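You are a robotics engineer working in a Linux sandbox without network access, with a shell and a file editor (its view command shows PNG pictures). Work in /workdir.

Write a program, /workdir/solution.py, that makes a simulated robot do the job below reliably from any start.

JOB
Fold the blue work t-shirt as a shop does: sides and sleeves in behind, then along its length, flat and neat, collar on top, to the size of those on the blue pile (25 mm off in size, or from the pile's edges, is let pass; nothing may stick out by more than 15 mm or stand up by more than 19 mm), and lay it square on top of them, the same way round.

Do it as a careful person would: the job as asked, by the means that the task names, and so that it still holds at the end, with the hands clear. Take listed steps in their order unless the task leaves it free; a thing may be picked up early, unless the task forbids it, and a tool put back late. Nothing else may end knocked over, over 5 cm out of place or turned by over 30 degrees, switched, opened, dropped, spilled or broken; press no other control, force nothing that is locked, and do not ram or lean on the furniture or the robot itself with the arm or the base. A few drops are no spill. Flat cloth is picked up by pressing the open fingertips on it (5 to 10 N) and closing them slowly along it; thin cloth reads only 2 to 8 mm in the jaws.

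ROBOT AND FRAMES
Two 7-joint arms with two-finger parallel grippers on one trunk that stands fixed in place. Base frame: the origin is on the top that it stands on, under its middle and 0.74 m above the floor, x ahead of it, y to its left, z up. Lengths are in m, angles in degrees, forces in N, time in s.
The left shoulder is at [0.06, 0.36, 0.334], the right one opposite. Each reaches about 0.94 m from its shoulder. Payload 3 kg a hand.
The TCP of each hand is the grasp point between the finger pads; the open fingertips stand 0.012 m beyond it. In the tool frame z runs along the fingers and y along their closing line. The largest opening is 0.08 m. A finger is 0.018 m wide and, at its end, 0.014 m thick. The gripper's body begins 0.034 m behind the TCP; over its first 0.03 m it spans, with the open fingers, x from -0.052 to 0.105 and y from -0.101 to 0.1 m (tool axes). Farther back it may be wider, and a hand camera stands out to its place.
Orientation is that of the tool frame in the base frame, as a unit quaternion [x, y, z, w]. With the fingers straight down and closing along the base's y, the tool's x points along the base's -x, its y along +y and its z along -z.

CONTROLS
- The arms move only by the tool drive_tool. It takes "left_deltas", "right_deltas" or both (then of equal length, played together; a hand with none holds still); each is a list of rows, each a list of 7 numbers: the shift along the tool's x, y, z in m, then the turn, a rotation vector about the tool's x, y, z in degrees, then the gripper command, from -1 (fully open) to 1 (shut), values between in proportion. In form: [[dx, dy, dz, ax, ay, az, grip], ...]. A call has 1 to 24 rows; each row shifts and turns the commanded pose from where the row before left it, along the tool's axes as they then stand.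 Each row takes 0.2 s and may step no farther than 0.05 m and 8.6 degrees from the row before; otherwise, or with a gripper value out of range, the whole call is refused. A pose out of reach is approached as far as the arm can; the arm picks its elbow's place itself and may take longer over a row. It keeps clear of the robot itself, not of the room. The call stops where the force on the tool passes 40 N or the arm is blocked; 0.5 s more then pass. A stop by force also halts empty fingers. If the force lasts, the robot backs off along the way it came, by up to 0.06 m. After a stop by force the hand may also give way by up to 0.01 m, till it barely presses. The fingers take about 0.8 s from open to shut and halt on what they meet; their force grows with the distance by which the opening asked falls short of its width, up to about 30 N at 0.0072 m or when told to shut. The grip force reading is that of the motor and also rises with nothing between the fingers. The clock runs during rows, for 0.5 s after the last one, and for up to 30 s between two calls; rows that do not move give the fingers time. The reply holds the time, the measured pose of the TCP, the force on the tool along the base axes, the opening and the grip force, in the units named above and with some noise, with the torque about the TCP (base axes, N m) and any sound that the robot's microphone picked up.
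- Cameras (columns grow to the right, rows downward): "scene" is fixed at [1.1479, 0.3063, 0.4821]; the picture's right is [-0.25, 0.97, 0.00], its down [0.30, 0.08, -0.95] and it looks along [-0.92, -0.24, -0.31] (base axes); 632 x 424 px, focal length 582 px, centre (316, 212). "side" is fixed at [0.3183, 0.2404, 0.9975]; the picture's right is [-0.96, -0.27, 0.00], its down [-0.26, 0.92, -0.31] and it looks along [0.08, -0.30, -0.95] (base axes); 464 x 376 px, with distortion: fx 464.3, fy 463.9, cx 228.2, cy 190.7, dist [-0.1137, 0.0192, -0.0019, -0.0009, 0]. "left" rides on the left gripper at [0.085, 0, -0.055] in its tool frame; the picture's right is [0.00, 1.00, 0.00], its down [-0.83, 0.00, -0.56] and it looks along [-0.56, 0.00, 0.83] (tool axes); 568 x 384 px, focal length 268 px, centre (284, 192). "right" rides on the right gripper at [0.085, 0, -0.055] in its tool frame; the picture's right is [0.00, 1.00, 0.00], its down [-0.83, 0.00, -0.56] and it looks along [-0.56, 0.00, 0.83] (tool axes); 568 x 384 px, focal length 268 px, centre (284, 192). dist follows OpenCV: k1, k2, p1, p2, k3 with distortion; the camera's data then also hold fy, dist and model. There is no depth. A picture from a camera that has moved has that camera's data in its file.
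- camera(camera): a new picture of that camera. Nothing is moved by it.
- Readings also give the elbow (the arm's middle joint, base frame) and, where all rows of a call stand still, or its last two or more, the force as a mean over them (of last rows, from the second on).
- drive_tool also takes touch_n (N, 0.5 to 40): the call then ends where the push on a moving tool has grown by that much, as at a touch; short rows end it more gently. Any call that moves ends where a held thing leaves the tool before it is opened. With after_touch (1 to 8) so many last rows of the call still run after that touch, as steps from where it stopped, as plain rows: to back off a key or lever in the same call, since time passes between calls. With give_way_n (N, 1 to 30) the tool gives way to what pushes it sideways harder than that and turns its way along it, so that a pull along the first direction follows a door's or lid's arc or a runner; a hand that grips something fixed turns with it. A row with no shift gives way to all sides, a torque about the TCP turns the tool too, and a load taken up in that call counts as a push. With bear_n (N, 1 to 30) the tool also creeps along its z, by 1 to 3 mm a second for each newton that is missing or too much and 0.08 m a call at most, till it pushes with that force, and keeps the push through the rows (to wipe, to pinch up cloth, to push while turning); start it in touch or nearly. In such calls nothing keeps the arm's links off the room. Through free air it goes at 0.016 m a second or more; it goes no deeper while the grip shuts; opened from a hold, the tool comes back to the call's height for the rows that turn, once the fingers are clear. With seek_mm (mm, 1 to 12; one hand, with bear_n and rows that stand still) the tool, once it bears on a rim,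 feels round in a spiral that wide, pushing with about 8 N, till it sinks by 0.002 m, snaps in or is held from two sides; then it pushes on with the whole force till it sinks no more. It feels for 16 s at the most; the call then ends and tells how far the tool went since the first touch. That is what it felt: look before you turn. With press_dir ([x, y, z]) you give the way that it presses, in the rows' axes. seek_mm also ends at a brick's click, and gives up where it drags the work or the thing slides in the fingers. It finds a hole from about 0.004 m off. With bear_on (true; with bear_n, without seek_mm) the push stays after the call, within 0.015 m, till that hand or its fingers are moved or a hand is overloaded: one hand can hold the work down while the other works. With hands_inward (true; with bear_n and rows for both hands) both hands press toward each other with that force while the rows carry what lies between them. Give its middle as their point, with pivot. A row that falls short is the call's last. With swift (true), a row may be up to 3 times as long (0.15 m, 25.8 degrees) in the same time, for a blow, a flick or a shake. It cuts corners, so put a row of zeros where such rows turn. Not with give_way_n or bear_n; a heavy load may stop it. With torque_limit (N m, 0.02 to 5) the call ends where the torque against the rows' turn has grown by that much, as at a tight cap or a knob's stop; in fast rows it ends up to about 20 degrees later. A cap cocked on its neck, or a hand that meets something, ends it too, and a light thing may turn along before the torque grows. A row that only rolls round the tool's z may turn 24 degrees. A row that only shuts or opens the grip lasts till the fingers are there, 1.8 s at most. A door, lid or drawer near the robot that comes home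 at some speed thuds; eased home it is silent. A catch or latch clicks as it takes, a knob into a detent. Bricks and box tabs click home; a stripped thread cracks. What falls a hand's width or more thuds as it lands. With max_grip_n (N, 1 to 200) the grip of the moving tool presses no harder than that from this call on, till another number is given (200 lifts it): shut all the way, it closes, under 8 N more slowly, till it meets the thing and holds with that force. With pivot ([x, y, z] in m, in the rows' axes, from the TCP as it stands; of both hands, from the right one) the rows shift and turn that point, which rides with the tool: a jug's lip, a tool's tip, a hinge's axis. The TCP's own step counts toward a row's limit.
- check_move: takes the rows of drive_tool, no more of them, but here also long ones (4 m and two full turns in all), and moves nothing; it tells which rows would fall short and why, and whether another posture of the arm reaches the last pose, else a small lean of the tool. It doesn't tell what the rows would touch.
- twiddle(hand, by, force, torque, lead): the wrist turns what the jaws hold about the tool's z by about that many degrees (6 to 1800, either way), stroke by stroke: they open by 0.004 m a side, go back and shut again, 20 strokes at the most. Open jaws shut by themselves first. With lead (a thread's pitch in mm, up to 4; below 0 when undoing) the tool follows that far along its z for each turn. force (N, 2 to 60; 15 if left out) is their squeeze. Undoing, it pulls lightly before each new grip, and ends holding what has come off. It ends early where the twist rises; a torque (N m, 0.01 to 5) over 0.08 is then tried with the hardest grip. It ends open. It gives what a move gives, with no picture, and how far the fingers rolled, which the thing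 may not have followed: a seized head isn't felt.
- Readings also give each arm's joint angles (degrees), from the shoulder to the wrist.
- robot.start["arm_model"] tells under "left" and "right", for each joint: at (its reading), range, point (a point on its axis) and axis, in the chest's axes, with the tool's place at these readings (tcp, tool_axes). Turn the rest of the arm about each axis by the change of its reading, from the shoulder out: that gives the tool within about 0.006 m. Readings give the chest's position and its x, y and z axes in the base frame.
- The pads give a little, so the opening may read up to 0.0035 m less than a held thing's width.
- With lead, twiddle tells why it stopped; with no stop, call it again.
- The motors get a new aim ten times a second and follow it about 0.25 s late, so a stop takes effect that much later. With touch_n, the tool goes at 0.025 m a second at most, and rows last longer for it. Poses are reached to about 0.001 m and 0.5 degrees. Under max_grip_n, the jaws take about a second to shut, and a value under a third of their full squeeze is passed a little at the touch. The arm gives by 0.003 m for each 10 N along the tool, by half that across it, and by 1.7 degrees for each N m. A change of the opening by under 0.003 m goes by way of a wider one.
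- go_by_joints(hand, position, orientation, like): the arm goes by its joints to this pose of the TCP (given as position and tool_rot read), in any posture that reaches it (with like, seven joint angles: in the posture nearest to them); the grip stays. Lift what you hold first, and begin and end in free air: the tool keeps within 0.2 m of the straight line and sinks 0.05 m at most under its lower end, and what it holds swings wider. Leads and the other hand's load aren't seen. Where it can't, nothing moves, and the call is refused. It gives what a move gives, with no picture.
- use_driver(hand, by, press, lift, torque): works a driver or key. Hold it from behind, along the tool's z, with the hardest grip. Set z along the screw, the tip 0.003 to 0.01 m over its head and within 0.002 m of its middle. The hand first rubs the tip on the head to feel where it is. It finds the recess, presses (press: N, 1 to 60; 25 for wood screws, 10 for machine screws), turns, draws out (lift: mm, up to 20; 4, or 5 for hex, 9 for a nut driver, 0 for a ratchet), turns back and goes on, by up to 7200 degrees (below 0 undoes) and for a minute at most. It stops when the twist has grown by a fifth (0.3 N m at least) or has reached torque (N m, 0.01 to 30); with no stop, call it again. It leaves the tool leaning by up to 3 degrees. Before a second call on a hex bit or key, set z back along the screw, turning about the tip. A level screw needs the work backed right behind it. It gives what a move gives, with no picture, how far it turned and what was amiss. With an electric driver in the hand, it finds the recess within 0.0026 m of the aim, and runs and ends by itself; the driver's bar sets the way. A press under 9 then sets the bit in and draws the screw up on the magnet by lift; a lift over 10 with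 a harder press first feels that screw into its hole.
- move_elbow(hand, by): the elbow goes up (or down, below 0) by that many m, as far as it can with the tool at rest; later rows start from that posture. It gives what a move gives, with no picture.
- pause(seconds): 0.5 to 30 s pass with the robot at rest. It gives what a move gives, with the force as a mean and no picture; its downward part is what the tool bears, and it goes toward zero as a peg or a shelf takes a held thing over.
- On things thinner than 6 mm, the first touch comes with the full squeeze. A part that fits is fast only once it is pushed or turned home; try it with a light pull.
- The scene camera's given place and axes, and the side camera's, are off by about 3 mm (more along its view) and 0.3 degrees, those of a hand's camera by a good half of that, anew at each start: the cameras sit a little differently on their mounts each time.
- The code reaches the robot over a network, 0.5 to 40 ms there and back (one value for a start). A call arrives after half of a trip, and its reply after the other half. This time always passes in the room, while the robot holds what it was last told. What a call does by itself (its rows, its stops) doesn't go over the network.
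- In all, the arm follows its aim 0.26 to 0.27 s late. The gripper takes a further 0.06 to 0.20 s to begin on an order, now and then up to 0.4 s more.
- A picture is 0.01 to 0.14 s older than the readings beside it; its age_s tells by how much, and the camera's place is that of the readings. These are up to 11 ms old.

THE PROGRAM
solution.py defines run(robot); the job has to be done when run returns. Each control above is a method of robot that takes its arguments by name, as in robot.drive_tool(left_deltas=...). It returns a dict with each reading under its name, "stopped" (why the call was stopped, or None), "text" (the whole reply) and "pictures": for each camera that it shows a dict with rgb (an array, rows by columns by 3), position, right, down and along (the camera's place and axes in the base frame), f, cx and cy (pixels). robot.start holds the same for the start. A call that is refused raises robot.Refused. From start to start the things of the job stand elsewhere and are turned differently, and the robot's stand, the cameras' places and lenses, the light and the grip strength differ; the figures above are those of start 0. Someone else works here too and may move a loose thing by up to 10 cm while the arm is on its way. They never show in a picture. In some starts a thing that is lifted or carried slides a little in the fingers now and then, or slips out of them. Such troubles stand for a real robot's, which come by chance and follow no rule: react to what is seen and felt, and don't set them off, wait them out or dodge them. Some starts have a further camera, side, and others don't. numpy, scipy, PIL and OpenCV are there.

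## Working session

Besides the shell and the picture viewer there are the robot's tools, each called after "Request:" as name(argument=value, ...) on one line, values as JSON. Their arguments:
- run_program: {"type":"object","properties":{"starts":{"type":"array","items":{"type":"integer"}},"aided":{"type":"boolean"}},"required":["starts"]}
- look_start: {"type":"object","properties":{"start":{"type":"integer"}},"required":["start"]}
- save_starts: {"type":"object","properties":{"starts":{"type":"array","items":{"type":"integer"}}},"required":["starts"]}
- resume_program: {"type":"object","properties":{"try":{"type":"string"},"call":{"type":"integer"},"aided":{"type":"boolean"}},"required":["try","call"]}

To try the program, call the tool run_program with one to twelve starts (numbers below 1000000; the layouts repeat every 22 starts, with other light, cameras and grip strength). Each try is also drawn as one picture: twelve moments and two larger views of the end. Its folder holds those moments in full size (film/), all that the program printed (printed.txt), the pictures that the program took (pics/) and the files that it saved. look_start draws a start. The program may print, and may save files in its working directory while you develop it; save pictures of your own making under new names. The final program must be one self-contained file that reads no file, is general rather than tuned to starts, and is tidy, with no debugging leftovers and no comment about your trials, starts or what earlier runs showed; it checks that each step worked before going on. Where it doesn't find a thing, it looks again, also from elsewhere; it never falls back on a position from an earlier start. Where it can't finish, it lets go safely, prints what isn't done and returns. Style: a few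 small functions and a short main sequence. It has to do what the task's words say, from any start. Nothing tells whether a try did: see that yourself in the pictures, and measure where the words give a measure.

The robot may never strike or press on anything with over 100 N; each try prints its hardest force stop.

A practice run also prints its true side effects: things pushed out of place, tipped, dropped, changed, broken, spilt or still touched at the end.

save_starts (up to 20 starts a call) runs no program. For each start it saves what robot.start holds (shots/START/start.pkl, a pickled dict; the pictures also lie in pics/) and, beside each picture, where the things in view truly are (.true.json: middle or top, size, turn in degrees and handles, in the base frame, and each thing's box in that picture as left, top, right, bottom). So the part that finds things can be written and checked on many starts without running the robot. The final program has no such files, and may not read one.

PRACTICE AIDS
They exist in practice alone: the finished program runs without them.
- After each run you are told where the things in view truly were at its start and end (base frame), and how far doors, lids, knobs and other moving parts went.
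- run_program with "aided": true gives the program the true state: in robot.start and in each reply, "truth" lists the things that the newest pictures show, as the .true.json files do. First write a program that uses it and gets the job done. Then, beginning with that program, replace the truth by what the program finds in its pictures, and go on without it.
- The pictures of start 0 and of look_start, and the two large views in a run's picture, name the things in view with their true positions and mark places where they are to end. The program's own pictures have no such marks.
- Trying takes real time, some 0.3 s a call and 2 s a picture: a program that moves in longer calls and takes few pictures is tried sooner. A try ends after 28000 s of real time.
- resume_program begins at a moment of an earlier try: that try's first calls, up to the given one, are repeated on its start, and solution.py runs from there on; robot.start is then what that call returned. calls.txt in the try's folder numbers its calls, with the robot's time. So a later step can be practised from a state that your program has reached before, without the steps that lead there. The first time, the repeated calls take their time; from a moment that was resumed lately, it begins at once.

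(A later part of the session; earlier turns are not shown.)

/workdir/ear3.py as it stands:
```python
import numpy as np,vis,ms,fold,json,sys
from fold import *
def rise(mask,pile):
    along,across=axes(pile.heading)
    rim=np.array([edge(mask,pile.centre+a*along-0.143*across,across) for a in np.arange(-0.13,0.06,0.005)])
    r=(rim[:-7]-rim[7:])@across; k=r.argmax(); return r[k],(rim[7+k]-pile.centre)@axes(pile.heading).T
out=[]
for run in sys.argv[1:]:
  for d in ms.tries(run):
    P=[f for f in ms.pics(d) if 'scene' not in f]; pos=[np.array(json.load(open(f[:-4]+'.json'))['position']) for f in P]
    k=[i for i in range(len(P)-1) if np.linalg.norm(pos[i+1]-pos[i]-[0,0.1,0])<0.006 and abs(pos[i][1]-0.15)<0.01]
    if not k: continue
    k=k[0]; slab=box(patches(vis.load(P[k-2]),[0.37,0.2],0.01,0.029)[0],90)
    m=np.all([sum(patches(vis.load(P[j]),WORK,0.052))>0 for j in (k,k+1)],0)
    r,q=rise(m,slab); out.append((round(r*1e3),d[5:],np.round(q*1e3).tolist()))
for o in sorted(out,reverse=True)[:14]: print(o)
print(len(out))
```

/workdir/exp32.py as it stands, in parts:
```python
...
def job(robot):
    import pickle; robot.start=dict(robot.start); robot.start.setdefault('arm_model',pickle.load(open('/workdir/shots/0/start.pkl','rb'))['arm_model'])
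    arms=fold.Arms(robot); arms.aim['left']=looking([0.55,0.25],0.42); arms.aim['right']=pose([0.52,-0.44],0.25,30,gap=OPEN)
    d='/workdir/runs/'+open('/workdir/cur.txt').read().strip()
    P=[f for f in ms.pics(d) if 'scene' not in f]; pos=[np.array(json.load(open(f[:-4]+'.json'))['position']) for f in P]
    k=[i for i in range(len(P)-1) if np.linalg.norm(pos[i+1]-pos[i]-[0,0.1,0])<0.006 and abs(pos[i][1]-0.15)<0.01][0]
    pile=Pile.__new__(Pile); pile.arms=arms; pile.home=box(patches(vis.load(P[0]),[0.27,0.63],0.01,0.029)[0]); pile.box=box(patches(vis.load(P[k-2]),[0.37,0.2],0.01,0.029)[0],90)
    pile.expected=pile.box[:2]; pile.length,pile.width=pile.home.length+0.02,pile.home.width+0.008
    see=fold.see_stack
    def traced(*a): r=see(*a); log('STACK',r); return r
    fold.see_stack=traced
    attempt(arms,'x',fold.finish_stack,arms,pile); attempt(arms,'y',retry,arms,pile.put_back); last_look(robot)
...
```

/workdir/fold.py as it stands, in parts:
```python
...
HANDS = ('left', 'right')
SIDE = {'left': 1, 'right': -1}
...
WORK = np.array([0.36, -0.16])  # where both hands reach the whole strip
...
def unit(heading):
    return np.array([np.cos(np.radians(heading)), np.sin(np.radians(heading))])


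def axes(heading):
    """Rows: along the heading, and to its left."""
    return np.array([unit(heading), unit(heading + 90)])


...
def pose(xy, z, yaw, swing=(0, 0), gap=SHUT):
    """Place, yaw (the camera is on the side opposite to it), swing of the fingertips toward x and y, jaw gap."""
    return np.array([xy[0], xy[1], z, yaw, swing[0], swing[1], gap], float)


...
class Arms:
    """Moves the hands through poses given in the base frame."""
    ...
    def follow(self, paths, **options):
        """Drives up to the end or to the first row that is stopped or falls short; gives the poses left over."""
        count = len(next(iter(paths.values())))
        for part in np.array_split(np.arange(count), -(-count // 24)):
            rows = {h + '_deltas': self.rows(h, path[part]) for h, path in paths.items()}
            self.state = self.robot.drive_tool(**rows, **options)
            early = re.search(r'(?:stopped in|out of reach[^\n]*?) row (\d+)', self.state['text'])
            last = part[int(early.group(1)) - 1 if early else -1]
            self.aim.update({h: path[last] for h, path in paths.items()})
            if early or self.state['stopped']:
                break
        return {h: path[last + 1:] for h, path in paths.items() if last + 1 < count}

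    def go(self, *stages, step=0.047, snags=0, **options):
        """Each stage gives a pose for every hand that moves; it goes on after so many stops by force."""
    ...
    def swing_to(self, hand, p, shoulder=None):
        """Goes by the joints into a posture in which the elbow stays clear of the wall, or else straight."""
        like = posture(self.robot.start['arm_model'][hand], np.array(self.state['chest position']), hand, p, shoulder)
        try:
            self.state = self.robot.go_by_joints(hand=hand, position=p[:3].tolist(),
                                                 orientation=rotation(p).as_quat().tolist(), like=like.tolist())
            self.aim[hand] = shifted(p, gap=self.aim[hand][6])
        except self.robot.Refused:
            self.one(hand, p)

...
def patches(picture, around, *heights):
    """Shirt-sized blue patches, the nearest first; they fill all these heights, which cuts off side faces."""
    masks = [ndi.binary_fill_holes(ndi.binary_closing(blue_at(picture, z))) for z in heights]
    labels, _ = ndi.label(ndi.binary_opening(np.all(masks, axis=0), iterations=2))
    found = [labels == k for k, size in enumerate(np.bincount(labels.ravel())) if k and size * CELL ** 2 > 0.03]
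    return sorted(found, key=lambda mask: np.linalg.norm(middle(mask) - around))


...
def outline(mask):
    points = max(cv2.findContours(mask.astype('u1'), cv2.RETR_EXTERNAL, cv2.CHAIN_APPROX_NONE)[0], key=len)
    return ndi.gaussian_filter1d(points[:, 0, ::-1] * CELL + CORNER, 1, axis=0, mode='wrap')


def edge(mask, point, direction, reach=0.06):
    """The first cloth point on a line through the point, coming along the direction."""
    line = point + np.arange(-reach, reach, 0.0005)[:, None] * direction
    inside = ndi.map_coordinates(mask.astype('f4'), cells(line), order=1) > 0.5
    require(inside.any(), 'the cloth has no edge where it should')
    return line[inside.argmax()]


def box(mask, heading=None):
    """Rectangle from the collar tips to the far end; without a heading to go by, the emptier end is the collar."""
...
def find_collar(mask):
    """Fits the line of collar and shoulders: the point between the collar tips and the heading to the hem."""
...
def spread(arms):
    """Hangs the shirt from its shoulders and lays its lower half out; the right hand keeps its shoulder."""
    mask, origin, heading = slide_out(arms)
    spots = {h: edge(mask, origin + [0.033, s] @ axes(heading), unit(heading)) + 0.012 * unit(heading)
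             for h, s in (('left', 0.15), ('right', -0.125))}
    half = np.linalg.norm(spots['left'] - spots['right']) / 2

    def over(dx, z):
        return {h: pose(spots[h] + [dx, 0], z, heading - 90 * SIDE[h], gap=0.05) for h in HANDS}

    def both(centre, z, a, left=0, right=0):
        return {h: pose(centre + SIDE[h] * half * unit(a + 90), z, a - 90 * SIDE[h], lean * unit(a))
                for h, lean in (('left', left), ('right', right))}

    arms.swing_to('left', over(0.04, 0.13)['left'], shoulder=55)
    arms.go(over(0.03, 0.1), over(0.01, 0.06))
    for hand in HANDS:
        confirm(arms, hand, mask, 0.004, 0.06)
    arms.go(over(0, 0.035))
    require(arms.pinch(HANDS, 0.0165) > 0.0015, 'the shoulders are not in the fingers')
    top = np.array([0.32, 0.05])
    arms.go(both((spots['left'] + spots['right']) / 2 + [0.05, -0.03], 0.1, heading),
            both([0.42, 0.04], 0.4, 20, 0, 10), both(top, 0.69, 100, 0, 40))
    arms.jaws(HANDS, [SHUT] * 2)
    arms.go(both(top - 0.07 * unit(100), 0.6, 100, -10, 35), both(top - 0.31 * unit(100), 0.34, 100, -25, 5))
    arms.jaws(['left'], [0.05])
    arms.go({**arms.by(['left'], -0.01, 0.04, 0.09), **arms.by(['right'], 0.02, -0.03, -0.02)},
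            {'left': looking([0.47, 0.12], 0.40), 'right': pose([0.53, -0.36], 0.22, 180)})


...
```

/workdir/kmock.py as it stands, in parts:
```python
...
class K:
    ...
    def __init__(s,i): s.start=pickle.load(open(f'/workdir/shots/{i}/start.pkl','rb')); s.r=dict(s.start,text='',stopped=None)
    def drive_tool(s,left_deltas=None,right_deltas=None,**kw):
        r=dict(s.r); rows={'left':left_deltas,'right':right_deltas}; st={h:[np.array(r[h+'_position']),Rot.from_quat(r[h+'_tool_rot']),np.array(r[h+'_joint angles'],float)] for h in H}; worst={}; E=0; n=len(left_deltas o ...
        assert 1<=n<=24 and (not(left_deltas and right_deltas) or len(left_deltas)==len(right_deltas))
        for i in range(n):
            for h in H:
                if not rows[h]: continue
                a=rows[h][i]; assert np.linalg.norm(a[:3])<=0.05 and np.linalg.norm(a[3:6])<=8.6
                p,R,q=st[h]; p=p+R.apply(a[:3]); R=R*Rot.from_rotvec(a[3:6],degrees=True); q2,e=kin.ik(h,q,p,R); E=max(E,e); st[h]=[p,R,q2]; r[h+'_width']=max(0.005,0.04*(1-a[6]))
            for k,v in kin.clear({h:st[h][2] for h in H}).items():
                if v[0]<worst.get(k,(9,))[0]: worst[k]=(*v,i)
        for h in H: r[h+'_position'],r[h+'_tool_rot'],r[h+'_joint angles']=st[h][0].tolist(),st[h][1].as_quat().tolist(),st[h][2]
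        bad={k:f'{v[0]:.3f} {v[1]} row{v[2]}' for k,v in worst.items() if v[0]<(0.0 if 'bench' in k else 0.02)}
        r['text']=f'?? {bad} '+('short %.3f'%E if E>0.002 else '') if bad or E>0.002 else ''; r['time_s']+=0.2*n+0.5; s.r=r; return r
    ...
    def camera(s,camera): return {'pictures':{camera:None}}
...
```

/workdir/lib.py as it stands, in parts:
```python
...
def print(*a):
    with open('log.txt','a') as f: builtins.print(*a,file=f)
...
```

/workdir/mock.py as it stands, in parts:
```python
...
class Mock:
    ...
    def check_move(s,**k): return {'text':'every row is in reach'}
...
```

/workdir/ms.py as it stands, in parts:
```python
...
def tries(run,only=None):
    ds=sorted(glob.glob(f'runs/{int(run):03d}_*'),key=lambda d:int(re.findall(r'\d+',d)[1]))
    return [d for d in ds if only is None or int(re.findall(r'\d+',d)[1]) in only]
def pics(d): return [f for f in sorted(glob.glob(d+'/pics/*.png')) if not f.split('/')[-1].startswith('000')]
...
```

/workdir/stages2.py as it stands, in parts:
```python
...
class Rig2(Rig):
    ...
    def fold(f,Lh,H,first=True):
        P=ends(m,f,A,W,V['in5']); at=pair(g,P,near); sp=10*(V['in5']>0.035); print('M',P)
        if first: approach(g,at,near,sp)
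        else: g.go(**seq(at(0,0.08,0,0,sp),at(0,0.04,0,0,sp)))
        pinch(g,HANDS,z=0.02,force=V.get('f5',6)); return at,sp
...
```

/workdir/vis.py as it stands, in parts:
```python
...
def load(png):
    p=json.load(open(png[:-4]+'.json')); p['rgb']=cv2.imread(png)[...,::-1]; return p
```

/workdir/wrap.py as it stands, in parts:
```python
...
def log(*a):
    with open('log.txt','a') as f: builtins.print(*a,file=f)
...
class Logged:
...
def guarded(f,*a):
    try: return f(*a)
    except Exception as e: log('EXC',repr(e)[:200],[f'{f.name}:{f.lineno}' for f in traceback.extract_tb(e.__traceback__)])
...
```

View /workdir/runs/045_start478591/film.png

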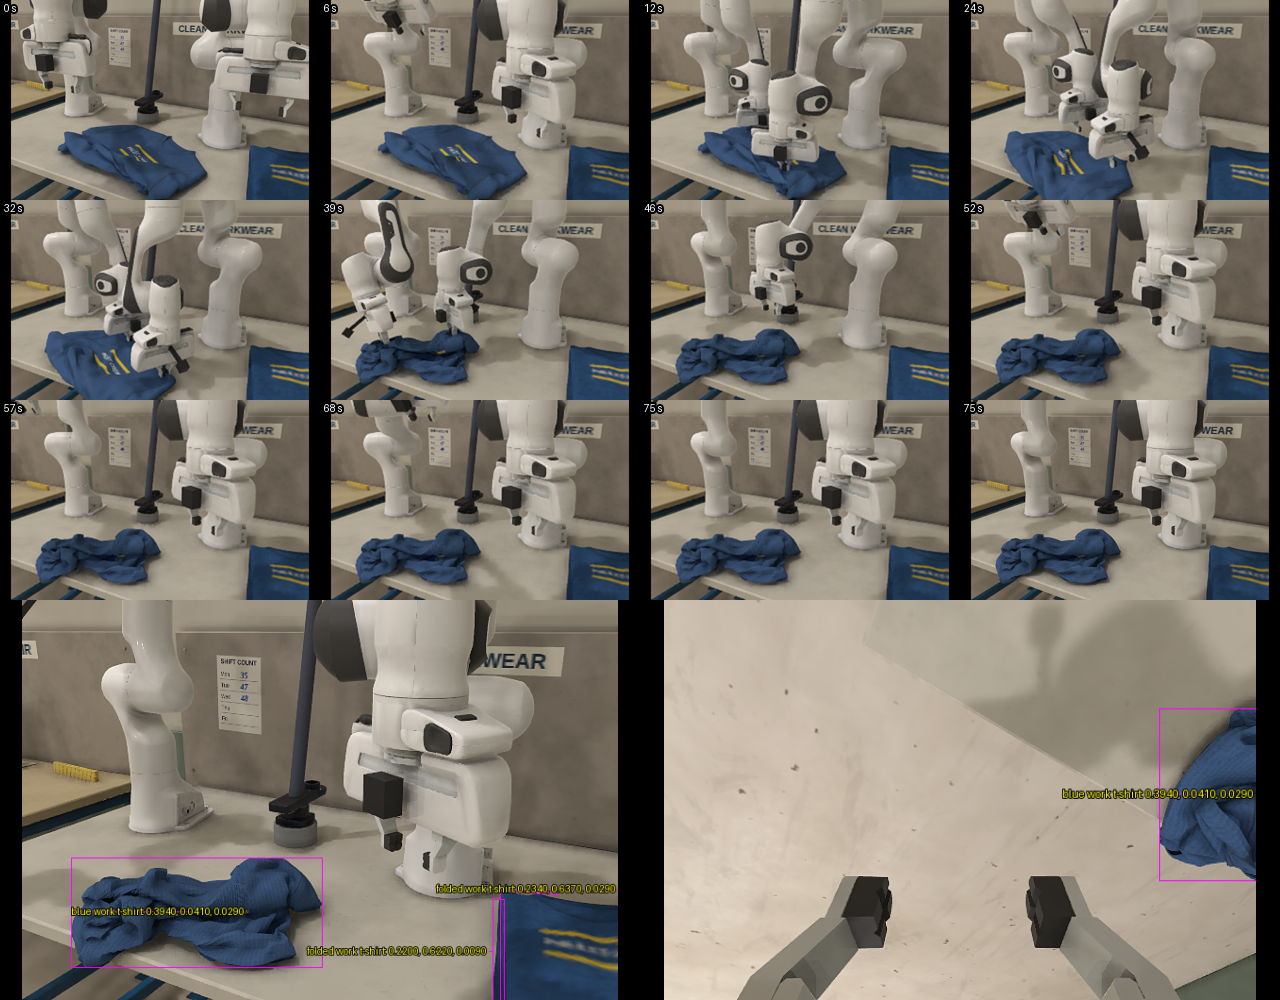

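View /workdir/pics/t45.png

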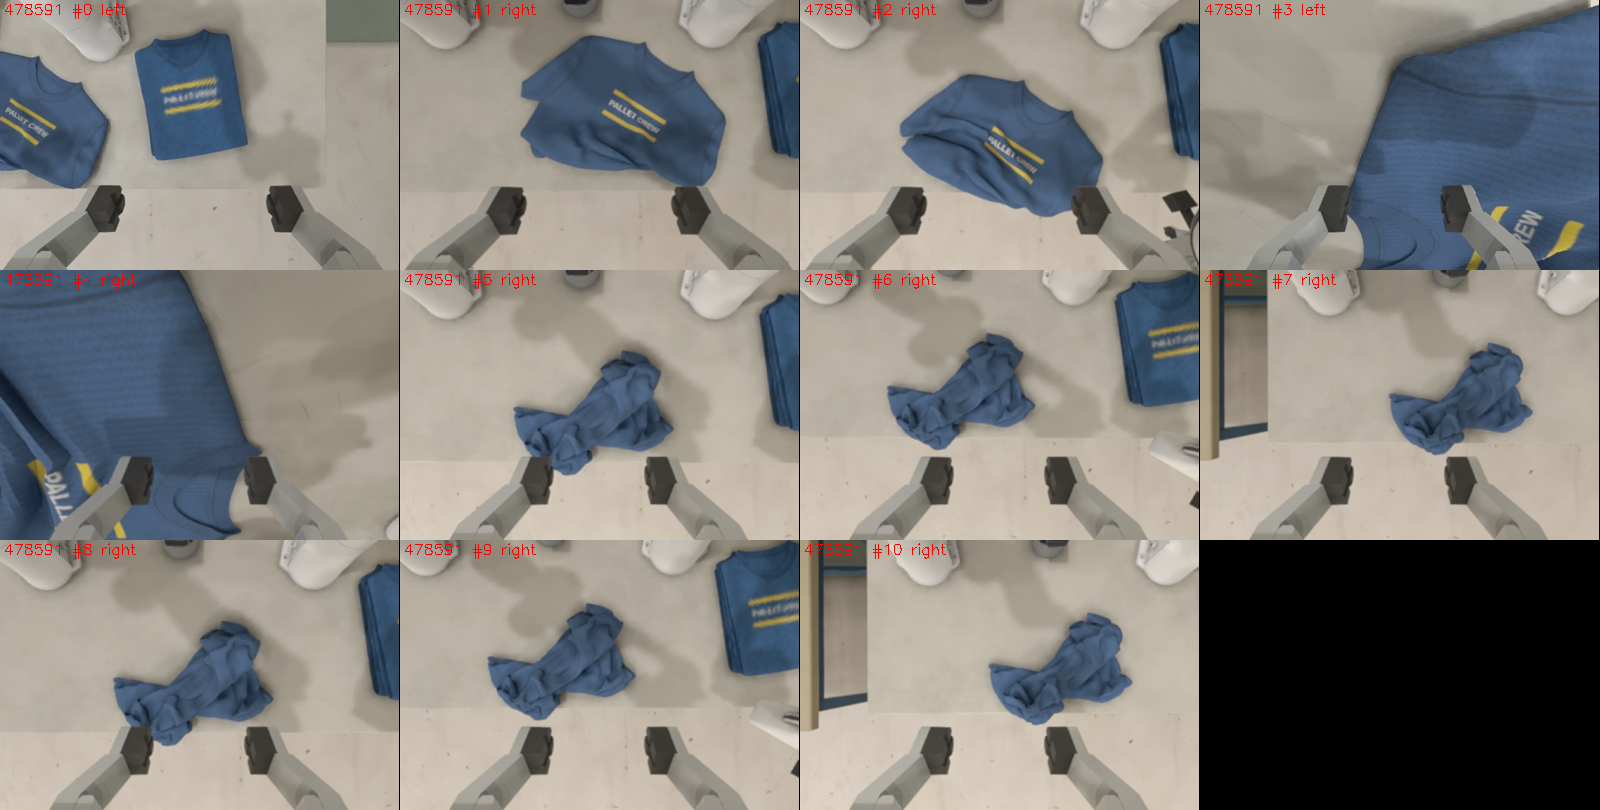

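```bash
cd /workdir && cat > exp33.py <<'EOF'
import sys; sys.path.insert(0,'/workdir')
from wrap import *
import fold,vis
from fold import *
def job(robot):
    import pickle; robot.start=dict(robot.start); robot.start.setdefault('arm_model',pickle.load(open('/workdir/shots/0/start.pkl','rb'))['arm_model'])
    arms=fold.Arms(robot); r=robot.start
    log(r['text'])
    mask,origin,heading=find_collar(patches(vis.load('/workdir/runs/045_start478591/pics/014_right.png'),[0.33,0.05],0.004)[0])
    spots = {h: edge(mask, origin + [0.033, s] @ axes(heading), unit(heading)) + 0.012 * unit(heading) for h, s in (('left', 0.15), ('right', -0.125))}
    half = np.linalg.norm(spots['left'] - spots['right']) / 2; log(spots,heading,half)
    arms.aim={h: pose(spots[h], 0.0165, heading - 90 * SIDE[h]) for h in HANDS}
    def both(centre, z, a, left=0, right=0):
        return {h: pose(centre + SIDE[h] * half * unit(a + 90), z, a - 90 * SIDE[h], lean * unit(a)) for h, lean in (('left', left), ('right', right))}
    top = np.array([0.32, 0.05])
    def hook(name,kw):
        if name=='drive_tool': log('CHECK',robot.robot.check_move(left_deltas=kw['left_deltas'],right_deltas=kw['right_deltas'])['text'][:600],len(kw['left_deltas']))
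    robot.hook=hook
    follow=arms.follow
    def f(*a,**k):
        x=follow(*a,**k); log(arms.state['text']); robot.camera(camera='scene'); return x
    arms.follow=f
    arms.go(both((spots['left'] + spots['right']) / 2 + [0.05, -0.03], 0.1, heading), both([0.42, 0.04], 0.4, 20, 0, 10), both(top, 0.69, 100, 0, 40),snags=2)
def run(robot): guarded(job,Logged(robot))
EOF
cp exp33.py solution.py; for d in runs/045_*; do sed -n 16,21p $d/calls.txt | cut -d' ' -f2 | tr '\n' ' '; echo $d; done; grep -h -A4 'spread:' runs/034_start517023/log.txt | cut -c1-220 | head -14
```

```text
25.0 26.2 29.3 34.5 35.4 38.3 runs/045_start316459
24.9 26.1 32.2 36.2 39.2 40.5 runs/045_start478591
25.8 27.0 29.3 34.4 35.4 38.3 runs/045_start517612
24.6 25.8 31.9 36.9 37.8 40.7 runs/045_start650369
24.4 25.5 31.6 36.6 37.6 40.5 runs/045_start652097
24.8 26.0 32.1 37.3 38.2 41.1 runs/045_start810096
[12 242s 20.6] spread:484 J l[0.426,0.305,0.13] F w50.3 q[52,-7,-46,162,-13,24,-118]
[13 246s 23.4] spread:485  l[0.396,0.306,0.061] F w50.3 q[49,9,-32,164,31,10,-148] r[0.195,0.116,0.059] F w49.8 q[54,23,17,137,-18,22,42]
  pic 3 left confirm:265 ('top', 0.058) ([0.255, 0.679, 0.009], 101.0) ([0.267, 0.69, 0.029], 104.0)
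  pic 4 right confirm:265 ('top', 0.058) ([0.255, 0.679, 0.009], 101.0) ([0.267, 0.69, 0.029], 104.0)
[16 250s 24.5] spread:488  l[0.386,0.305,0.035] F w50.3 q[40,15,-18,162,50,6,-163] r[0.186,0.116,0.034] F w49.8 q[57,27,15,136,-21,18,45]
[17 262s 25.6] spread:489  l[0.386,0.305,0.017] F w50.3 q[32,19,-8,159,59,3,-170] r[0.186,0.115,0.016] F w49.8 q[59,30,13,136,-22,16,46]
[18 345s 28.4] spread:489  l[0.386,0.305,0.015] F[0,-1,7] w3.3 q[29,20,-6,159,62,2,-173] r[0.186,0.116,0.015] F[0,-1,8] w4.5 q[59,30,12,135,-22,16,47]
[19 513s 33.8] spread:491  l[0.185,0.026,0.687] F w3.0 q[37,-25,20,87,10,116,69] r[0.454,0.073,0.685] F w4.2 q[43,-1,-7,78,35,84,-152]
[20 528s 34.7] spread:493  l[0.185,0.026,0.687] F w3.0 q[37,-25,20,88,10,116,69] r[0.454,0.073,0.685] F w4.2 q[43,-1,-7,78,35,84,-151]
[21 612s 37.7] spread:494  l[0.239,-0.278,0.339] F w3.0 q[37,11,38,115,-8,32,89] r[0.51,-0.232,0.34] F w4.1 q[28,-15,-14,133,2,60,-176]
[22 654s 39.0] spread:495  l[0.239,-0.278,0.338] F w50.5 q[37,11,38,115,-8,32,89]
[23 738s 42.1] spread:496  l[0.47,0.12,0.401] F w80.1 q[15,5,9,101,13,105,25] r[0.53,-0.36,0.219] F w4.1 q[21,-4,-21,141,-2,42,-178]
  pic 5 left take_hem:512 ('top', 0.222)
[25 810s 45.5] take_hem:514  l[0.435,0.051,0.035] F w59.8 q[29,25,9,138,-14,17,-31]
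```

Request:
resume_program(try="045_start478591", call=18)

```text
start 478591: the program ran to its end; ended at 38 s after 3 calls; force stops 0; side effects: crew shirt is still touched; picture: runs/046_start478591/film.png
truly, at the start (base frame, m): blue work t-shirt middle [0.351, 0.114, 0.016], its own corners (two of the hem, then the upper outer ends) [[0.356, -0.15, 0.002], [0.377, 0.302, 0.002], [0.417, 0.297, 0.029], [0.232, -0.05, 0.001]], the middle of its top edge [0.173, 0.229, 0.002], 45% lying open; folded work t-shirt middle [0.234, 0.637, 0.029], turned 100.0 degrees; folded work t-shirt middle [0.22, 0.622, 0.009], turned 98.0 degrees
truly, at the end (base frame, m): blue work t-shirt middle [0.32, 0.061, 0.39], its own corners (two of the hem, then the upper outer ends) [[0.49, 0.166, 0.038], [0.142, -0.01, 0.048], [0.125, 0.06, 0.485], [0.501, 0.043, 0.458]], the middle of its top edge [0.338, 0.044, 0.682], 10% lying open
```

```bash
cd /workdir && cp fold_045.py solution.py; cut -c1-330 runs/046_start478591/log.txt | grep -v '^chest'; python ms.py 46 all 3 530; cp pics/s.png pics/t46.png
```

```text
time_s: 32.2
left_position: [0.3777, 0.2748, 0.0147]
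left_tool_rot: [0.875, 0.484, 0.0, 0.001]
left_contact_force: [-0.8, 0.0, 3.5]
left_mean force: [-0.43, -0.1, 5.73]
left_wrist_torque: [0.03, -0.04, -0.01]
left_width: 0.0035
left_grip_force: 36.2
left_joint angles: [30.9, 19.5, -3.0, 159.7, 56.0, 1.4, -149.9]
left_elbow: [0.2182, 0.267, 0.6027]
right_position: [0.221, 0.0549, 0.0148]
right_tool_rot: [-0.486, 0.874, 0.0, 0.002]
right_contact_force: [-0.5, 0.2, 5.2]
right_mean force: [-0.19, -0.15, 5.71]
right_wrist_torque: [-0.01, -0.03, 0.01]
right_width: 0.0027
right_grip_force: 9.7
right_joint angles: [48.5, 26.5, 14.3, 143.4, -31.6, 12.4, 34.3]
right_elbow: [0.1857, -0.1868, 0.5802]
left joints allow a turn about the tool's z of: [150.0, -280.0]
right joints allow a turn about the tool's z of: [150.0, -270.0]
    find_collar [0.256 0.176] -32.0
{'left': array([0.378, 0.276]), 'right': array([0.223, 0.049])} -32.0 0.13760995603516482
CHECK every row is in reach 23
[1 66s 37.6]   l[0.185,0.024,0.686] F w3.2 q[40,-24,19,87,8,116,71] r[0.456,0.075,0.686] F w2.6 q[33,0,4,78,36,84,-151]
time_s: 37.6
left_position: [0.1846, 0.0241, 0.6862]
left_tool_rot: [-0.088, 0.996, 0.001, 0.001]
left_contact_force: [1.0, 0.5, -0.2]
left_wrist_torque: [0.0, -0.01, -0.03]
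left_width: 0.0032
left_grip_force: 36.5
left_joint angles: [39.9, -24.2, 18.6, 87.3, 8.2, 115.6, 70.6]
left_elbow: [-0.0018, 0.3778, 0.6539]
right_position: [0.4565, 0.0753, 0.6856]
right_tool_rot: [0.936, 0.082, -0.033, -0.34]
right_contact_force: [-0.9, -0.6, -1.1]
right_wrist_torque: [-0.02, 0.03, 0.02]
right_width: 0.0026
right_grip_force: 9.6
right_joint angles: [32.8, -0.5, 3.6, 77.5, 35.5, 84.1, -151.2]
right_elbow: [0.1219, -0.3096, 0.6478]
left joints allow a turn about the tool's z of: [300.0, -120.0]
right joints allow a turn about the tool's z of: [270.0, -50.0]
  pic 0 scene 
```

View /workdir/pics/t46.png

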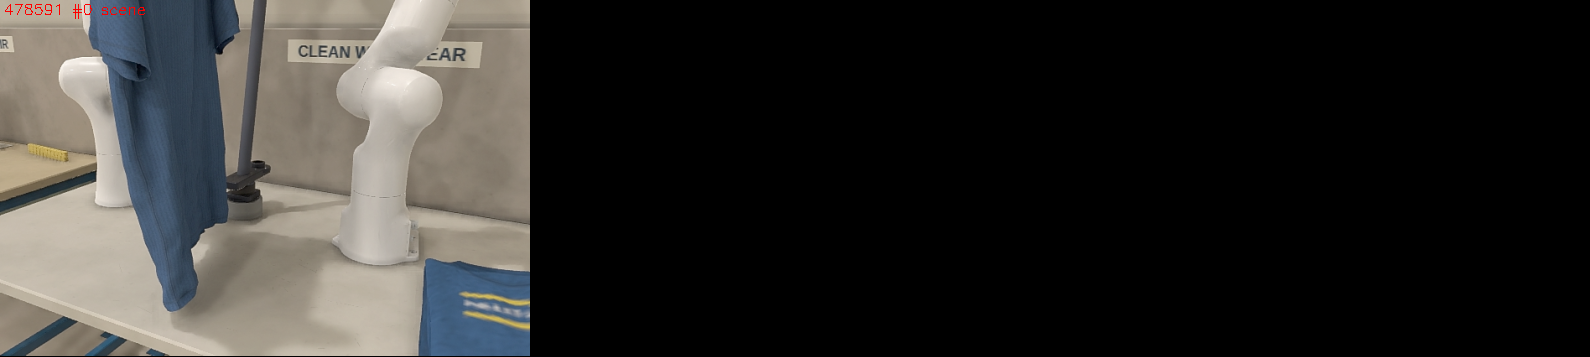

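```bash
cd /workdir && grep -h '! ' runs/*/log.txt | grep -i 'force' | cut -c1-170 | sed 's/[0-9.]\+/N/g' | sort | uniq -c | sort -rn | head -6
python - <<'EOF'
s=open('fold.py').read()
old="both([0.42, 0.04], 0.4, 20, 0, 10), both(top, 0.69, 100, 0, 40))"
assert s.count(old)==1
s=s.replace(old,"both([0.42, 0.04], 0.4, 20, 0, 10), both(top, 0.69, 100, 0, 40), snags=2)")
open('fold.py','w').write(s)
EOF
cp fold.py fold_047.py; cp fold.py solution.py; diff fold_045.py solution.py; timeout 200 python judge.py 45; python ear3.py 45
```

```text
   2065     ! stopped in row N (left hand): the force on the tool passed its limit at N N (the readings are from after the stop); the commanded pose is now the measured one
    182     ! stopped in row N (left hand): the force on the tool passed its limit at N N (the readings are from after the stop); the commanded
     69     ! stopped in row N (left hand): the force on the tool passed its limit at N N (the readings are from after the stop); the commande
     26     ! N stopped in row N (left hand): the force on the tool passed its limit at N N (the readings are from after the stop); the commanded pose is now the measured one
501c501
<             both([0.42, 0.04], 0.4, 20, 0, 10), both(top, 0.69, 100, 0, 40))
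---
>             both([0.42, 0.04], 0.4, 20, 0, 10), both(top, 0.69, 100, 0, 40), snags=2)
316459 packet 374x287 out 5 | beyond slab tips/fold/sides [-3  9  0 10] size 378x296 | top med 62 max 74 | pile off 21 mm +2.2
478591 NO CHECK PICTURES The shirt is not neatly on the pile: no collar is found

517612 packet 379x293 out 3 | beyond slab tips/fold/sides [ 3  2 10  3] size 377x299 | top med 62 max 78 | pile off 27 mm -0.8
650369 packet 376x278 out 2 | beyond slab tips/fold/sides [ 1  0 10 -3] size 373x292 | top med 62 max 72 | pile off 14 mm -1.7
652097 packet 378x272 out 4 | beyond slab tips/fold/sides [ 6  4 -3 -2] size 382x281 | top med 60 max 72 | pile off 13 mm -0.9
810096 packet 376x283 out 3 | beyond slab tips/fold/sides [ 4  1 10  0] size 377x296 | top med 64 max 74 | pile off 8 mm -1.7
(4, '045_start316459', [-65.0, -151.0])
(3, '045_start810096', [-35.0, -143.0])
(2, '045_start652097', [-25.0, -140.0])
(2, '045_start650369', [-95.0, -140.0])
(2, '045_start517612', [5.0, -142.0])
5
```

View /workdir/pics/s1.png

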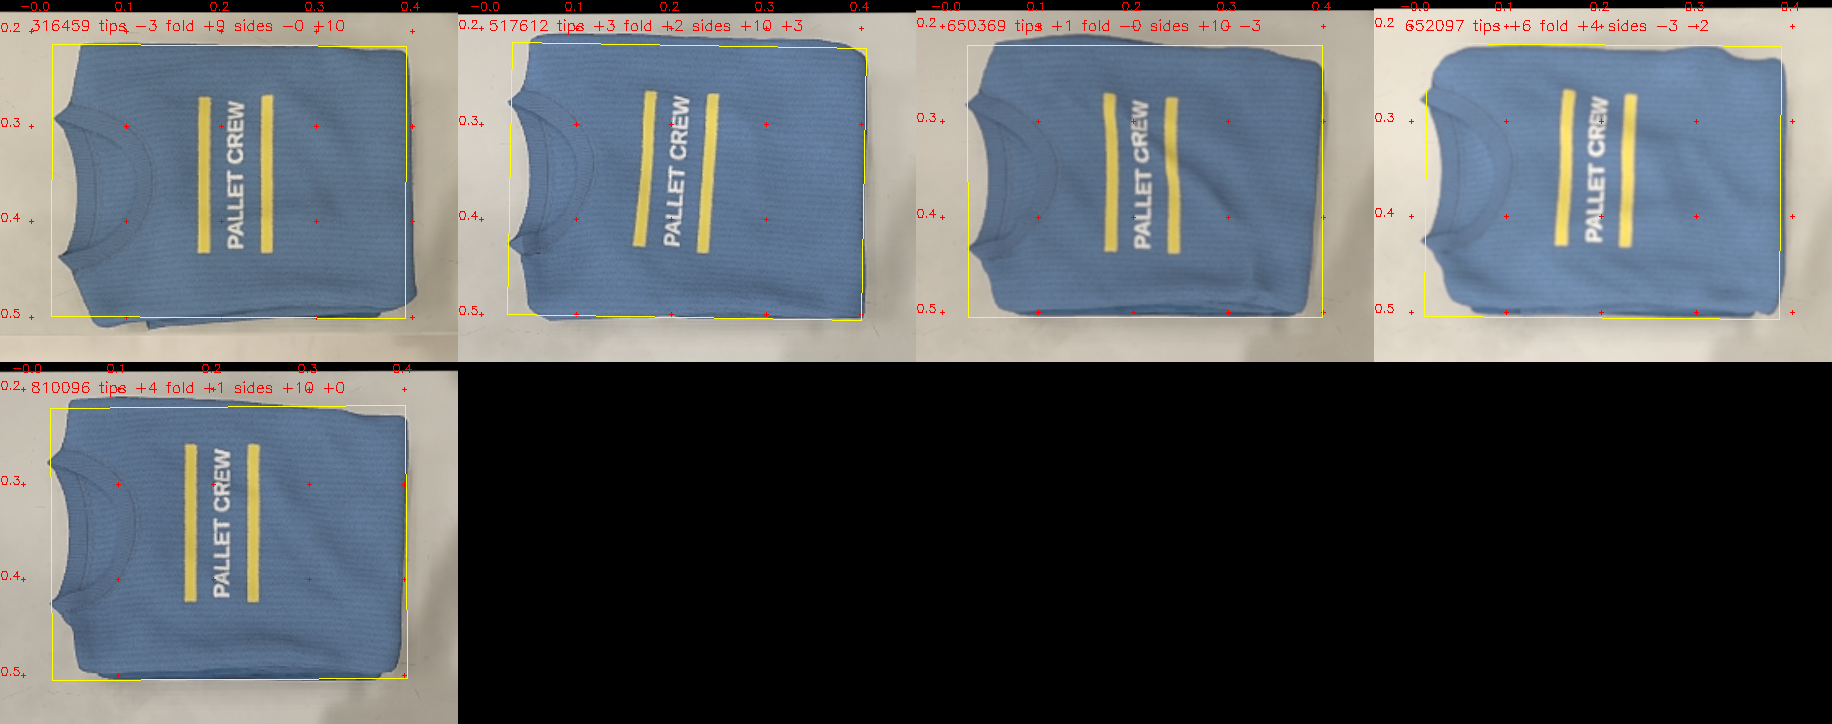

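Request:
run_program(starts=[886320,641338,727119,546550,961750,727598])

```text
start 886320: the program ran to its end; ended at 295 s after 127 calls; force stops 0; side effects: none; picture: runs/047_start886320/film.png
truly, at the start (base frame, m): blue work t-shirt middle [0.4, 0.058, 0.016], its own corners (two of the hem, then the upper outer ends) [[0.431, -0.204, 0.002], [0.407, 0.248, 0.002], [0.447, 0.246, 0.029], [0.298, -0.117, 0.001]], the middle of its top edge [0.211, 0.155, 0.002], 45% lying open; folded work t-shirt middle [0.306, 0.607, 0.029], turned 96.0 degrees; folded work t-shirt middle [0.292, 0.595, 0.009], turned 93.0 degrees
truly, at the end (base frame, m): blue work t-shirt middle [0.324, 0.61, 0.05], its own corners (two of the hem, then the upper outer ends) [[0.211, 0.525, 0.043], [0.202, 0.615, 0.049], [0.24, 0.552, 0.054], [0.25, 0.651, 0.057]], the middle of its top edge [0.138, 0.592, 0.041], 30% lying open

start 641338: the program ran to its end; ended at 295 s after 127 calls; force stops 0; side effects: none; picture: runs/047_start641338/film.png
truly, at the start (base frame, m): blue work t-shirt middle [0.346, 0.065, 0.016], its own corners (two of the hem, then the upper outer ends) [[0.407, -0.192, 0.002], [0.331, 0.254, 0.002], [0.372, 0.257, 0.029], [0.265, -0.12, 0.001]], the middle of its top edge [0.147, 0.14, 0.002], 45% lying open; folded work t-shirt middle [0.317, 0.623, 0.029], turned 81.0 degrees; folded work t-shirt middle [0.301, 0.622, 0.009], turned 79.0 degrees
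truly, at the end (base frame, m): blue work t-shirt middle [0.334, 0.619, 0.05], its own corners (two of the hem, then the upper outer ends) [[0.203, 0.572, 0.042], [0.224, 0.68, 0.046], [0.24, 0.562, 0.06], [0.275, 0.696, 0.059]], the middle of its top edge [0.145, 0.65, 0.041], 29% lying open

start 727119: the program ran to its end; ended at 300 s after 127 calls; force stops 0; side effects: none; picture: runs/047_start727119/film.png
truly, at the start (base frame, m): blue work t-shirt middle [0.347, 0.095, 0.016], its own corners (two of the hem, then the upper outer ends) [[0.388, -0.166, 0.002], [0.348, 0.285, 0.002], [0.389, 0.285, 0.029], [0.252, -0.083, 0.001]], the middle of its top edge [0.155, 0.185, 0.002], 45% lying open; folded work t-shirt middle [0.3, 0.603, 0.029], turned 79.0 degrees; folded work t-shirt middle [0.285, 0.601, 0.009], turned 77.0 degrees
truly, at the end (base frame, m): blue work t-shirt middle [0.322, 0.6, 0.053], its own corners (two of the hem, then the upper outer ends) [[0.228, 0.564, 0.043], [0.22, 0.642, 0.044], [0.251, 0.59, 0.05], [0.276, 0.64, 0.059]], the middle of its top edge [0.146, 0.611, 0.043], 31% lying open

start 546550: the program ran to its end; ended at 316 s after 134 calls; force stops 0; side effects: none; picture: runs/047_start546550/film.png
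truly, at the start (base frame, m): blue work t-shirt middle [0.348, 0.133, 0.016], its own corners (two of the hem, then the upper outer ends) [[0.319, -0.129, 0.002], [0.399, 0.317, 0.002], [0.438, 0.306, 0.029], [0.209, -0.014, 0.001]], the middle of its top edge [0.187, 0.271, 0.002], 45% lying open; folded work t-shirt middle [0.314, 0.7, 0.029], turned 82.0 degrees; folded work t-shirt middle [0.298, 0.701, 0.009], turned 79.0 degrees
truly, at the end (base frame, m): blue work t-shirt middle [0.336, 0.684, 0.05], its own corners (two of the hem, then the upper outer ends) [[0.207, 0.628, 0.043], [0.205, 0.715, 0.049], [0.247, 0.633, 0.058], [0.274, 0.735, 0.056]], the middle of its top edge [0.15, 0.688, 0.041], 30% lying open
The shirt is not neatly on the pile: the shirt is not square on the pile

start 961750: the program ran to its end; ended at 286 s after 127 calls; force stops 0; side effects: none; picture: runs/047_start961750/film.png
truly, at the start (base frame, m): blue work t-shirt middle [0.349, 0.046, 0.016], its own corners (two of the hem, then the upper outer ends) [[0.321, -0.217, 0.002], [0.399, 0.229, 0.002], [0.438, 0.218, 0.029], [0.211, -0.102, 0.001]], the middle of its top edge [0.187, 0.183, 0.002], 45% lying open; folded work t-shirt middle [0.286, 0.622, 0.029], turned 92.0 degrees; folded work t-shirt middle [0.269, 0.616, 0.009], turned 89.0 degrees
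truly, at the end (base frame, m): blue work t-shirt middle [0.312, 0.62, 0.05], its own corners (two of the hem, then the upper outer ends) [[0.195, 0.591, 0.047], [0.193, 0.67, 0.044], [0.231, 0.552, 0.051], [0.221, 0.673, 0.065]], the middle of its top edge [0.127, 0.619, 0.041], 29% lying open

start 727598: the program ran to its end; ended at 291 s after 127 calls; force stops 0; side effects: none; picture: runs/047_start727598/film.png
truly, at the start (base frame, m): blue work t-shirt middle [0.356, 0.118, 0.016], its own corners (two of the hem, then the upper outer ends) [[0.35, -0.146, 0.002], [0.39, 0.305, 0.002], [0.429, 0.297, 0.029], [0.23, -0.041, 0.001]], the middle of its top edge [0.182, 0.241, 0.002], 45% lying open; folded work t-shirt middle [0.303, 0.689, 0.029], turned 97.0 degrees; folded work t-shirt middle [0.289, 0.676, 0.009], turned 95.0 degrees
truly, at the end (base frame, m): blue work t-shirt middle [0.322, 0.694, 0.05], its own corners (two of the hem, then the upper outer ends) [[0.206, 0.64, 0.049], [0.196, 0.697, 0.049], [0.252, 0.639, 0.049], [0.244, 0.741, 0.053]], the middle of its top edge [0.132, 0.67, 0.041], 29% lying open
```

```bash
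cd /workdir; cmp solution.py fold_047.py; timeout 200 python judge.py 47; python ear3.py 47; for d in runs/047_*; do echo $d $(grep -c camera $d/calls.txt) $(cat $d/printed.txt); done; python - <<'EOF'
import cv2,numpy as np
a=[cv2.imread(f'/workdir/pics/s{i}.png') for i in (1,3)]; w=min(x.shape[1] for x in a)
cv2.imwrite('/workdir/pics/t47.png',np.vstack([cv2.resize(x,None,fx=1500/x.shape[1],fy=1500/x.shape[1],interpolation=cv2.INTER_AREA)[:,:1499] for x in a]))
EOF
```

```text
546550 packet 379x288 out 2 | beyond slab tips/fold/sides [11 -3 -7 26] size 380x305 | top med 60 max 68 | pile off 13 mm +5.9
641338 packet 376x276 out 4 | beyond slab tips/fold/sides [ 4  4  3 -1] size 380x287 | top med 59 max 72 | pile off 9 mm -1.1
727119 packet 375x294 out 2 | beyond slab tips/fold/sides [13 -4  3  9] size 381x298 | top med 60 max 82 | pile off 11 mm +3.1
727598 packet 368x282 out 1 | beyond slab tips/fold/sides [ 2 -4  3  5] size 371x294 | top med 64 max 74 | pile off 8 mm -0.9
886320 packet 369x287 out 7 | beyond slab tips/fold/sides [-2  2  8  1] size 371x296 | top med 58 max 72 | pile off 7 mm -0.4
961750 packet 377x281 out 3 | beyond slab tips/fold/sides [-8 10  4  0] size 375x290 | top med 61 max 71 | pile off 4 mm -0.5
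(5, '047_start886320', [-90.0, -145.0])
(4, '047_start727119', [-95.0, -152.0])
(3, '047_start727598', [40.0, -142.0])
(2, '047_start641338', [-95.0, -141.0])
(0, '047_start961750', [5.0, -140.0])
(-3, '047_start546550', [30.0, -145.0])
6
runs/047_start546550 20 The shirt is not neatly on the pile: the shirt is not square on the pile
runs/047_start641338 20
runs/047_start727119 20
runs/047_start727598 20
runs/047_start886320 20
runs/047_start961750 20
```

View /workdir/pics/t47.png

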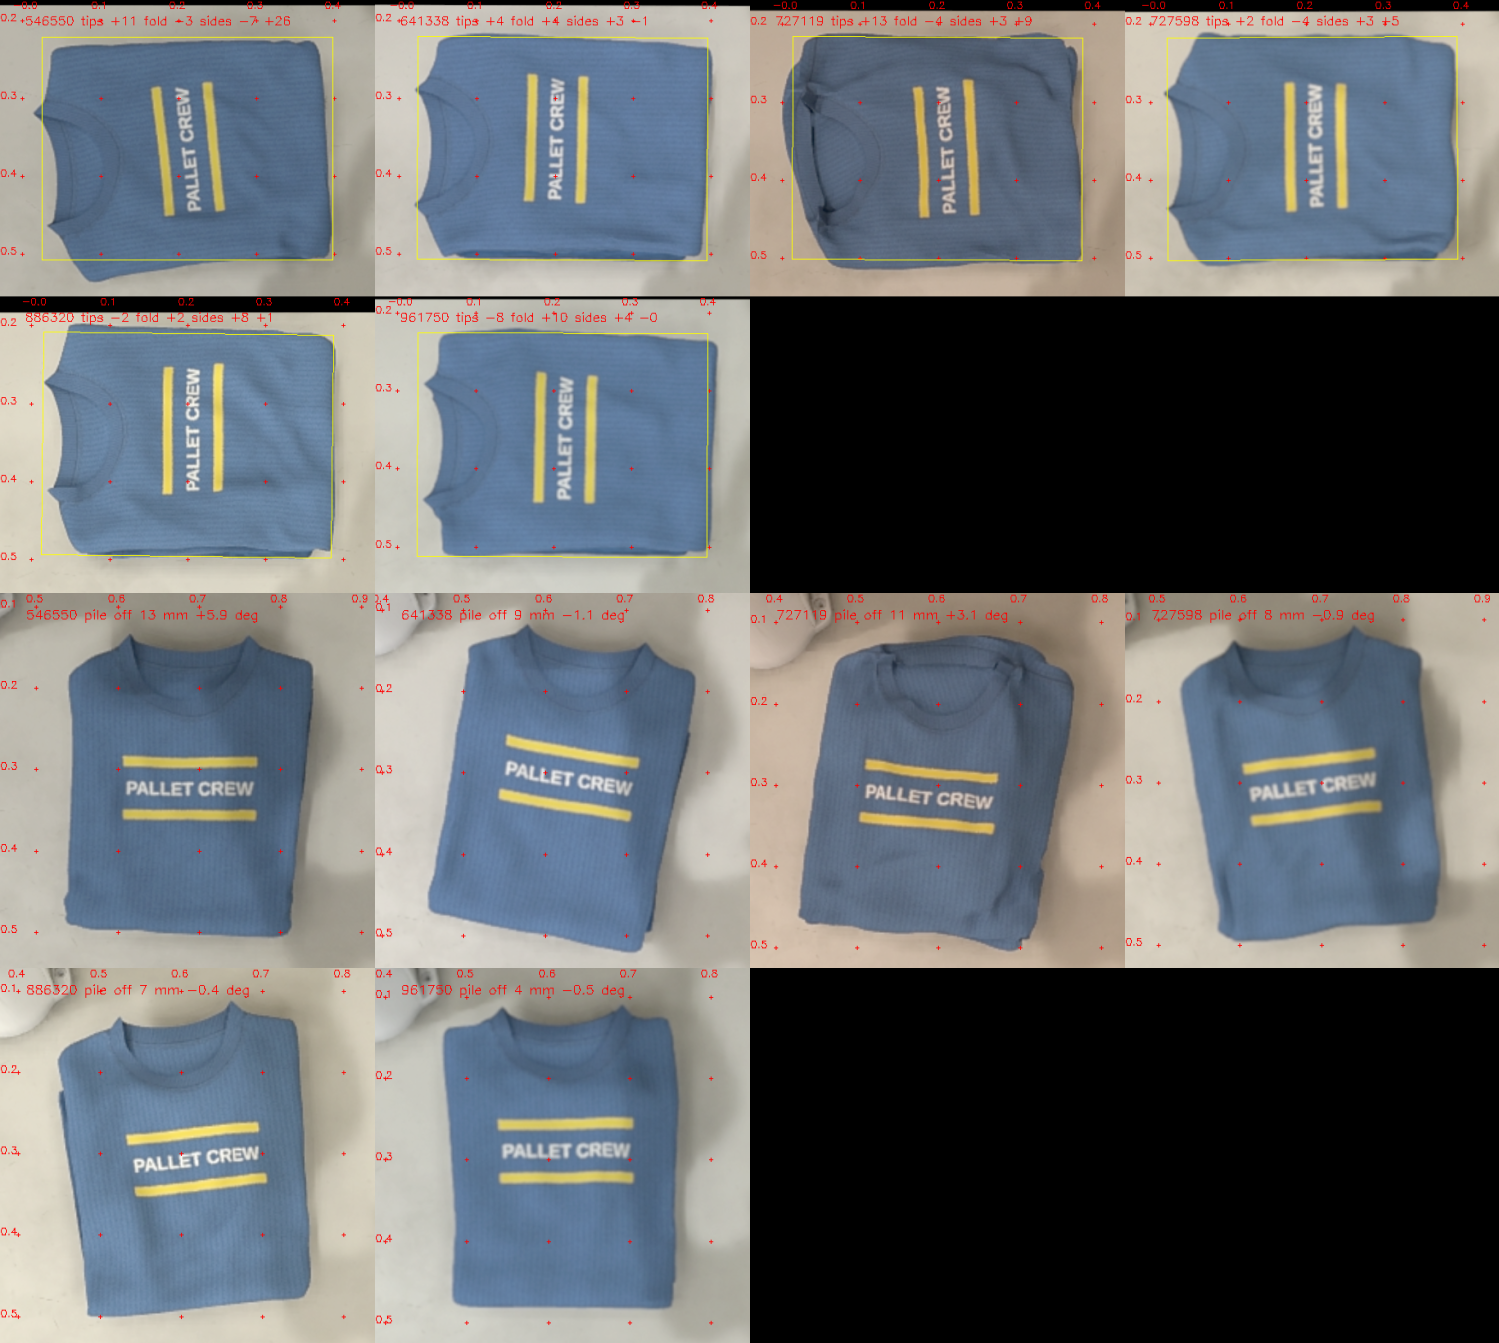

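```bash
cd /workdir && cat > skew.py <<'EOF'
import numpy as np,vis,ms,fold,json,cv2
from fold import *
R=[]
for run in (35,36,37,45,47):
  for d in ms.tries(run):
    P=[f for f in ms.pics(d) if 'scene' not in f]; pos=[np.array(json.load(open(f[:-4]+'.json'))['position']) for f in P]
    k=[i for i in range(len(P)-1) if np.linalg.norm(pos[i+1]-pos[i]-[0,0.1,0])<0.006 and abs(pos[i][1]-0.15)<0.01]
    if not k: continue
    k=k[0]; slab=box(patches(vis.load(P[k-2]),[0.37,0.2],0.01,0.029)[0],90); pk=box(patches(vis.load(P[k-1]),WORK,0.01)[0],90)
    m=np.all([sum(patches(vis.load(P[j]),WORK,0.052))>0 for j in (k,k+1)],0); q=(outline(m)-slab.centre)@axes(slab.heading).T
    c=q[q[:,0]<-0.05]; f=q[q[:,0]>0.1]
    a=(outline(pk.mask)-pk.centre)@axes(pk.heading).T; ac=a[a[:,0]<-0.07]
    off=(pk.centre-slab.centre)@unit(slab.heading+90)
    R.append([int(d.split('start')[1]),(-c[:,1].min()-.143)*1e3,(c[:,1].max()-.143)*1e3,(-f[:,1].min()-.143)*1e3,(f[:,1].max()-.143)*1e3,pk.heading-90,slab.heading-90,off*1e3,(-ac[:,1].min()-.143)*1e3,(ac[:,1].max()-.143)*1e3])
R=np.array(R); np.set_printoptions(precision=1,suppress=True,linewidth=150)
print('start outer inner | fold outer inner | pkhead pilehead off | pk outer inner'); y=(R[:,1]-R[:,2])/2
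print(R[np.argsort(-abs(y))][:9]); print('mean',R.mean(0)[1:],'sd',R.std(0)[1:])
X=np.c_[np.ones(len(R)),R[:,5:8],(R[:,8]-R[:,9])/2]; b=np.linalg.lstsq(X,y,rcond=None)[0]; print(np.round(b,2).tolist(),y.std(),(y-X@b).std(),len(R))
EOF
timeout 100 python skew.py; python ms.py 47:727119,546550 3,4,5,6,7,13 6 330; cp pics/s.png pics/t48.png
```

```text
start outer inner | fold outer inner | pkhead pilehead off | pk outer inner
[[546550.      25.7    -10.9     -1.      -7.      -0.       0.      -3.8      3.1     -3.1]
 [969884.      18.3    -10.6     -2.      -1.7     -1.3      0.4      3.9      1.8     -3.4]
 [483927.      24.4     -4.3      3.       6.5     -1.6     -0.2     -4.9     10.9      3.6]
 [827687.       9.4    -15.1     -3.9     -7.9      1.6     -0.3     -6.6     -7.5    -10.2]
 [583698.      -2.      20.       3.7      8.1      3.5     -0.      -6.      -9.9      2.9]
 [205797.      -3.4     15.9     -1.6      4.      -1.5      0.5      0.8      5.9     -2.4]
 [673765.      -4.5     12.6     -4.       0.       1.2      0.2     -1.4      2.6     -9.1]
 [268463.       9.5     -7.5     -3.7    -10.3      4.1      0.2     -2.7     -3.1     -6.2]
 [623500.       9.6     -5.9     -0.2     -7.5      1.8     -0.8    -12.6    -16.3     -7.5]]
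mean [ 2.6  1.4 -1.7 -3.1  0.6 -0.2 -5.7 -2.9 -6.2] sd [7.3 7.5 2.3 5.4 1.8 0.4 5.4 5.8 4.9]
[1.16, -0.09, -4.16, 0.22, 0.01] 6.434662848035793 6.344848025673854 47
```

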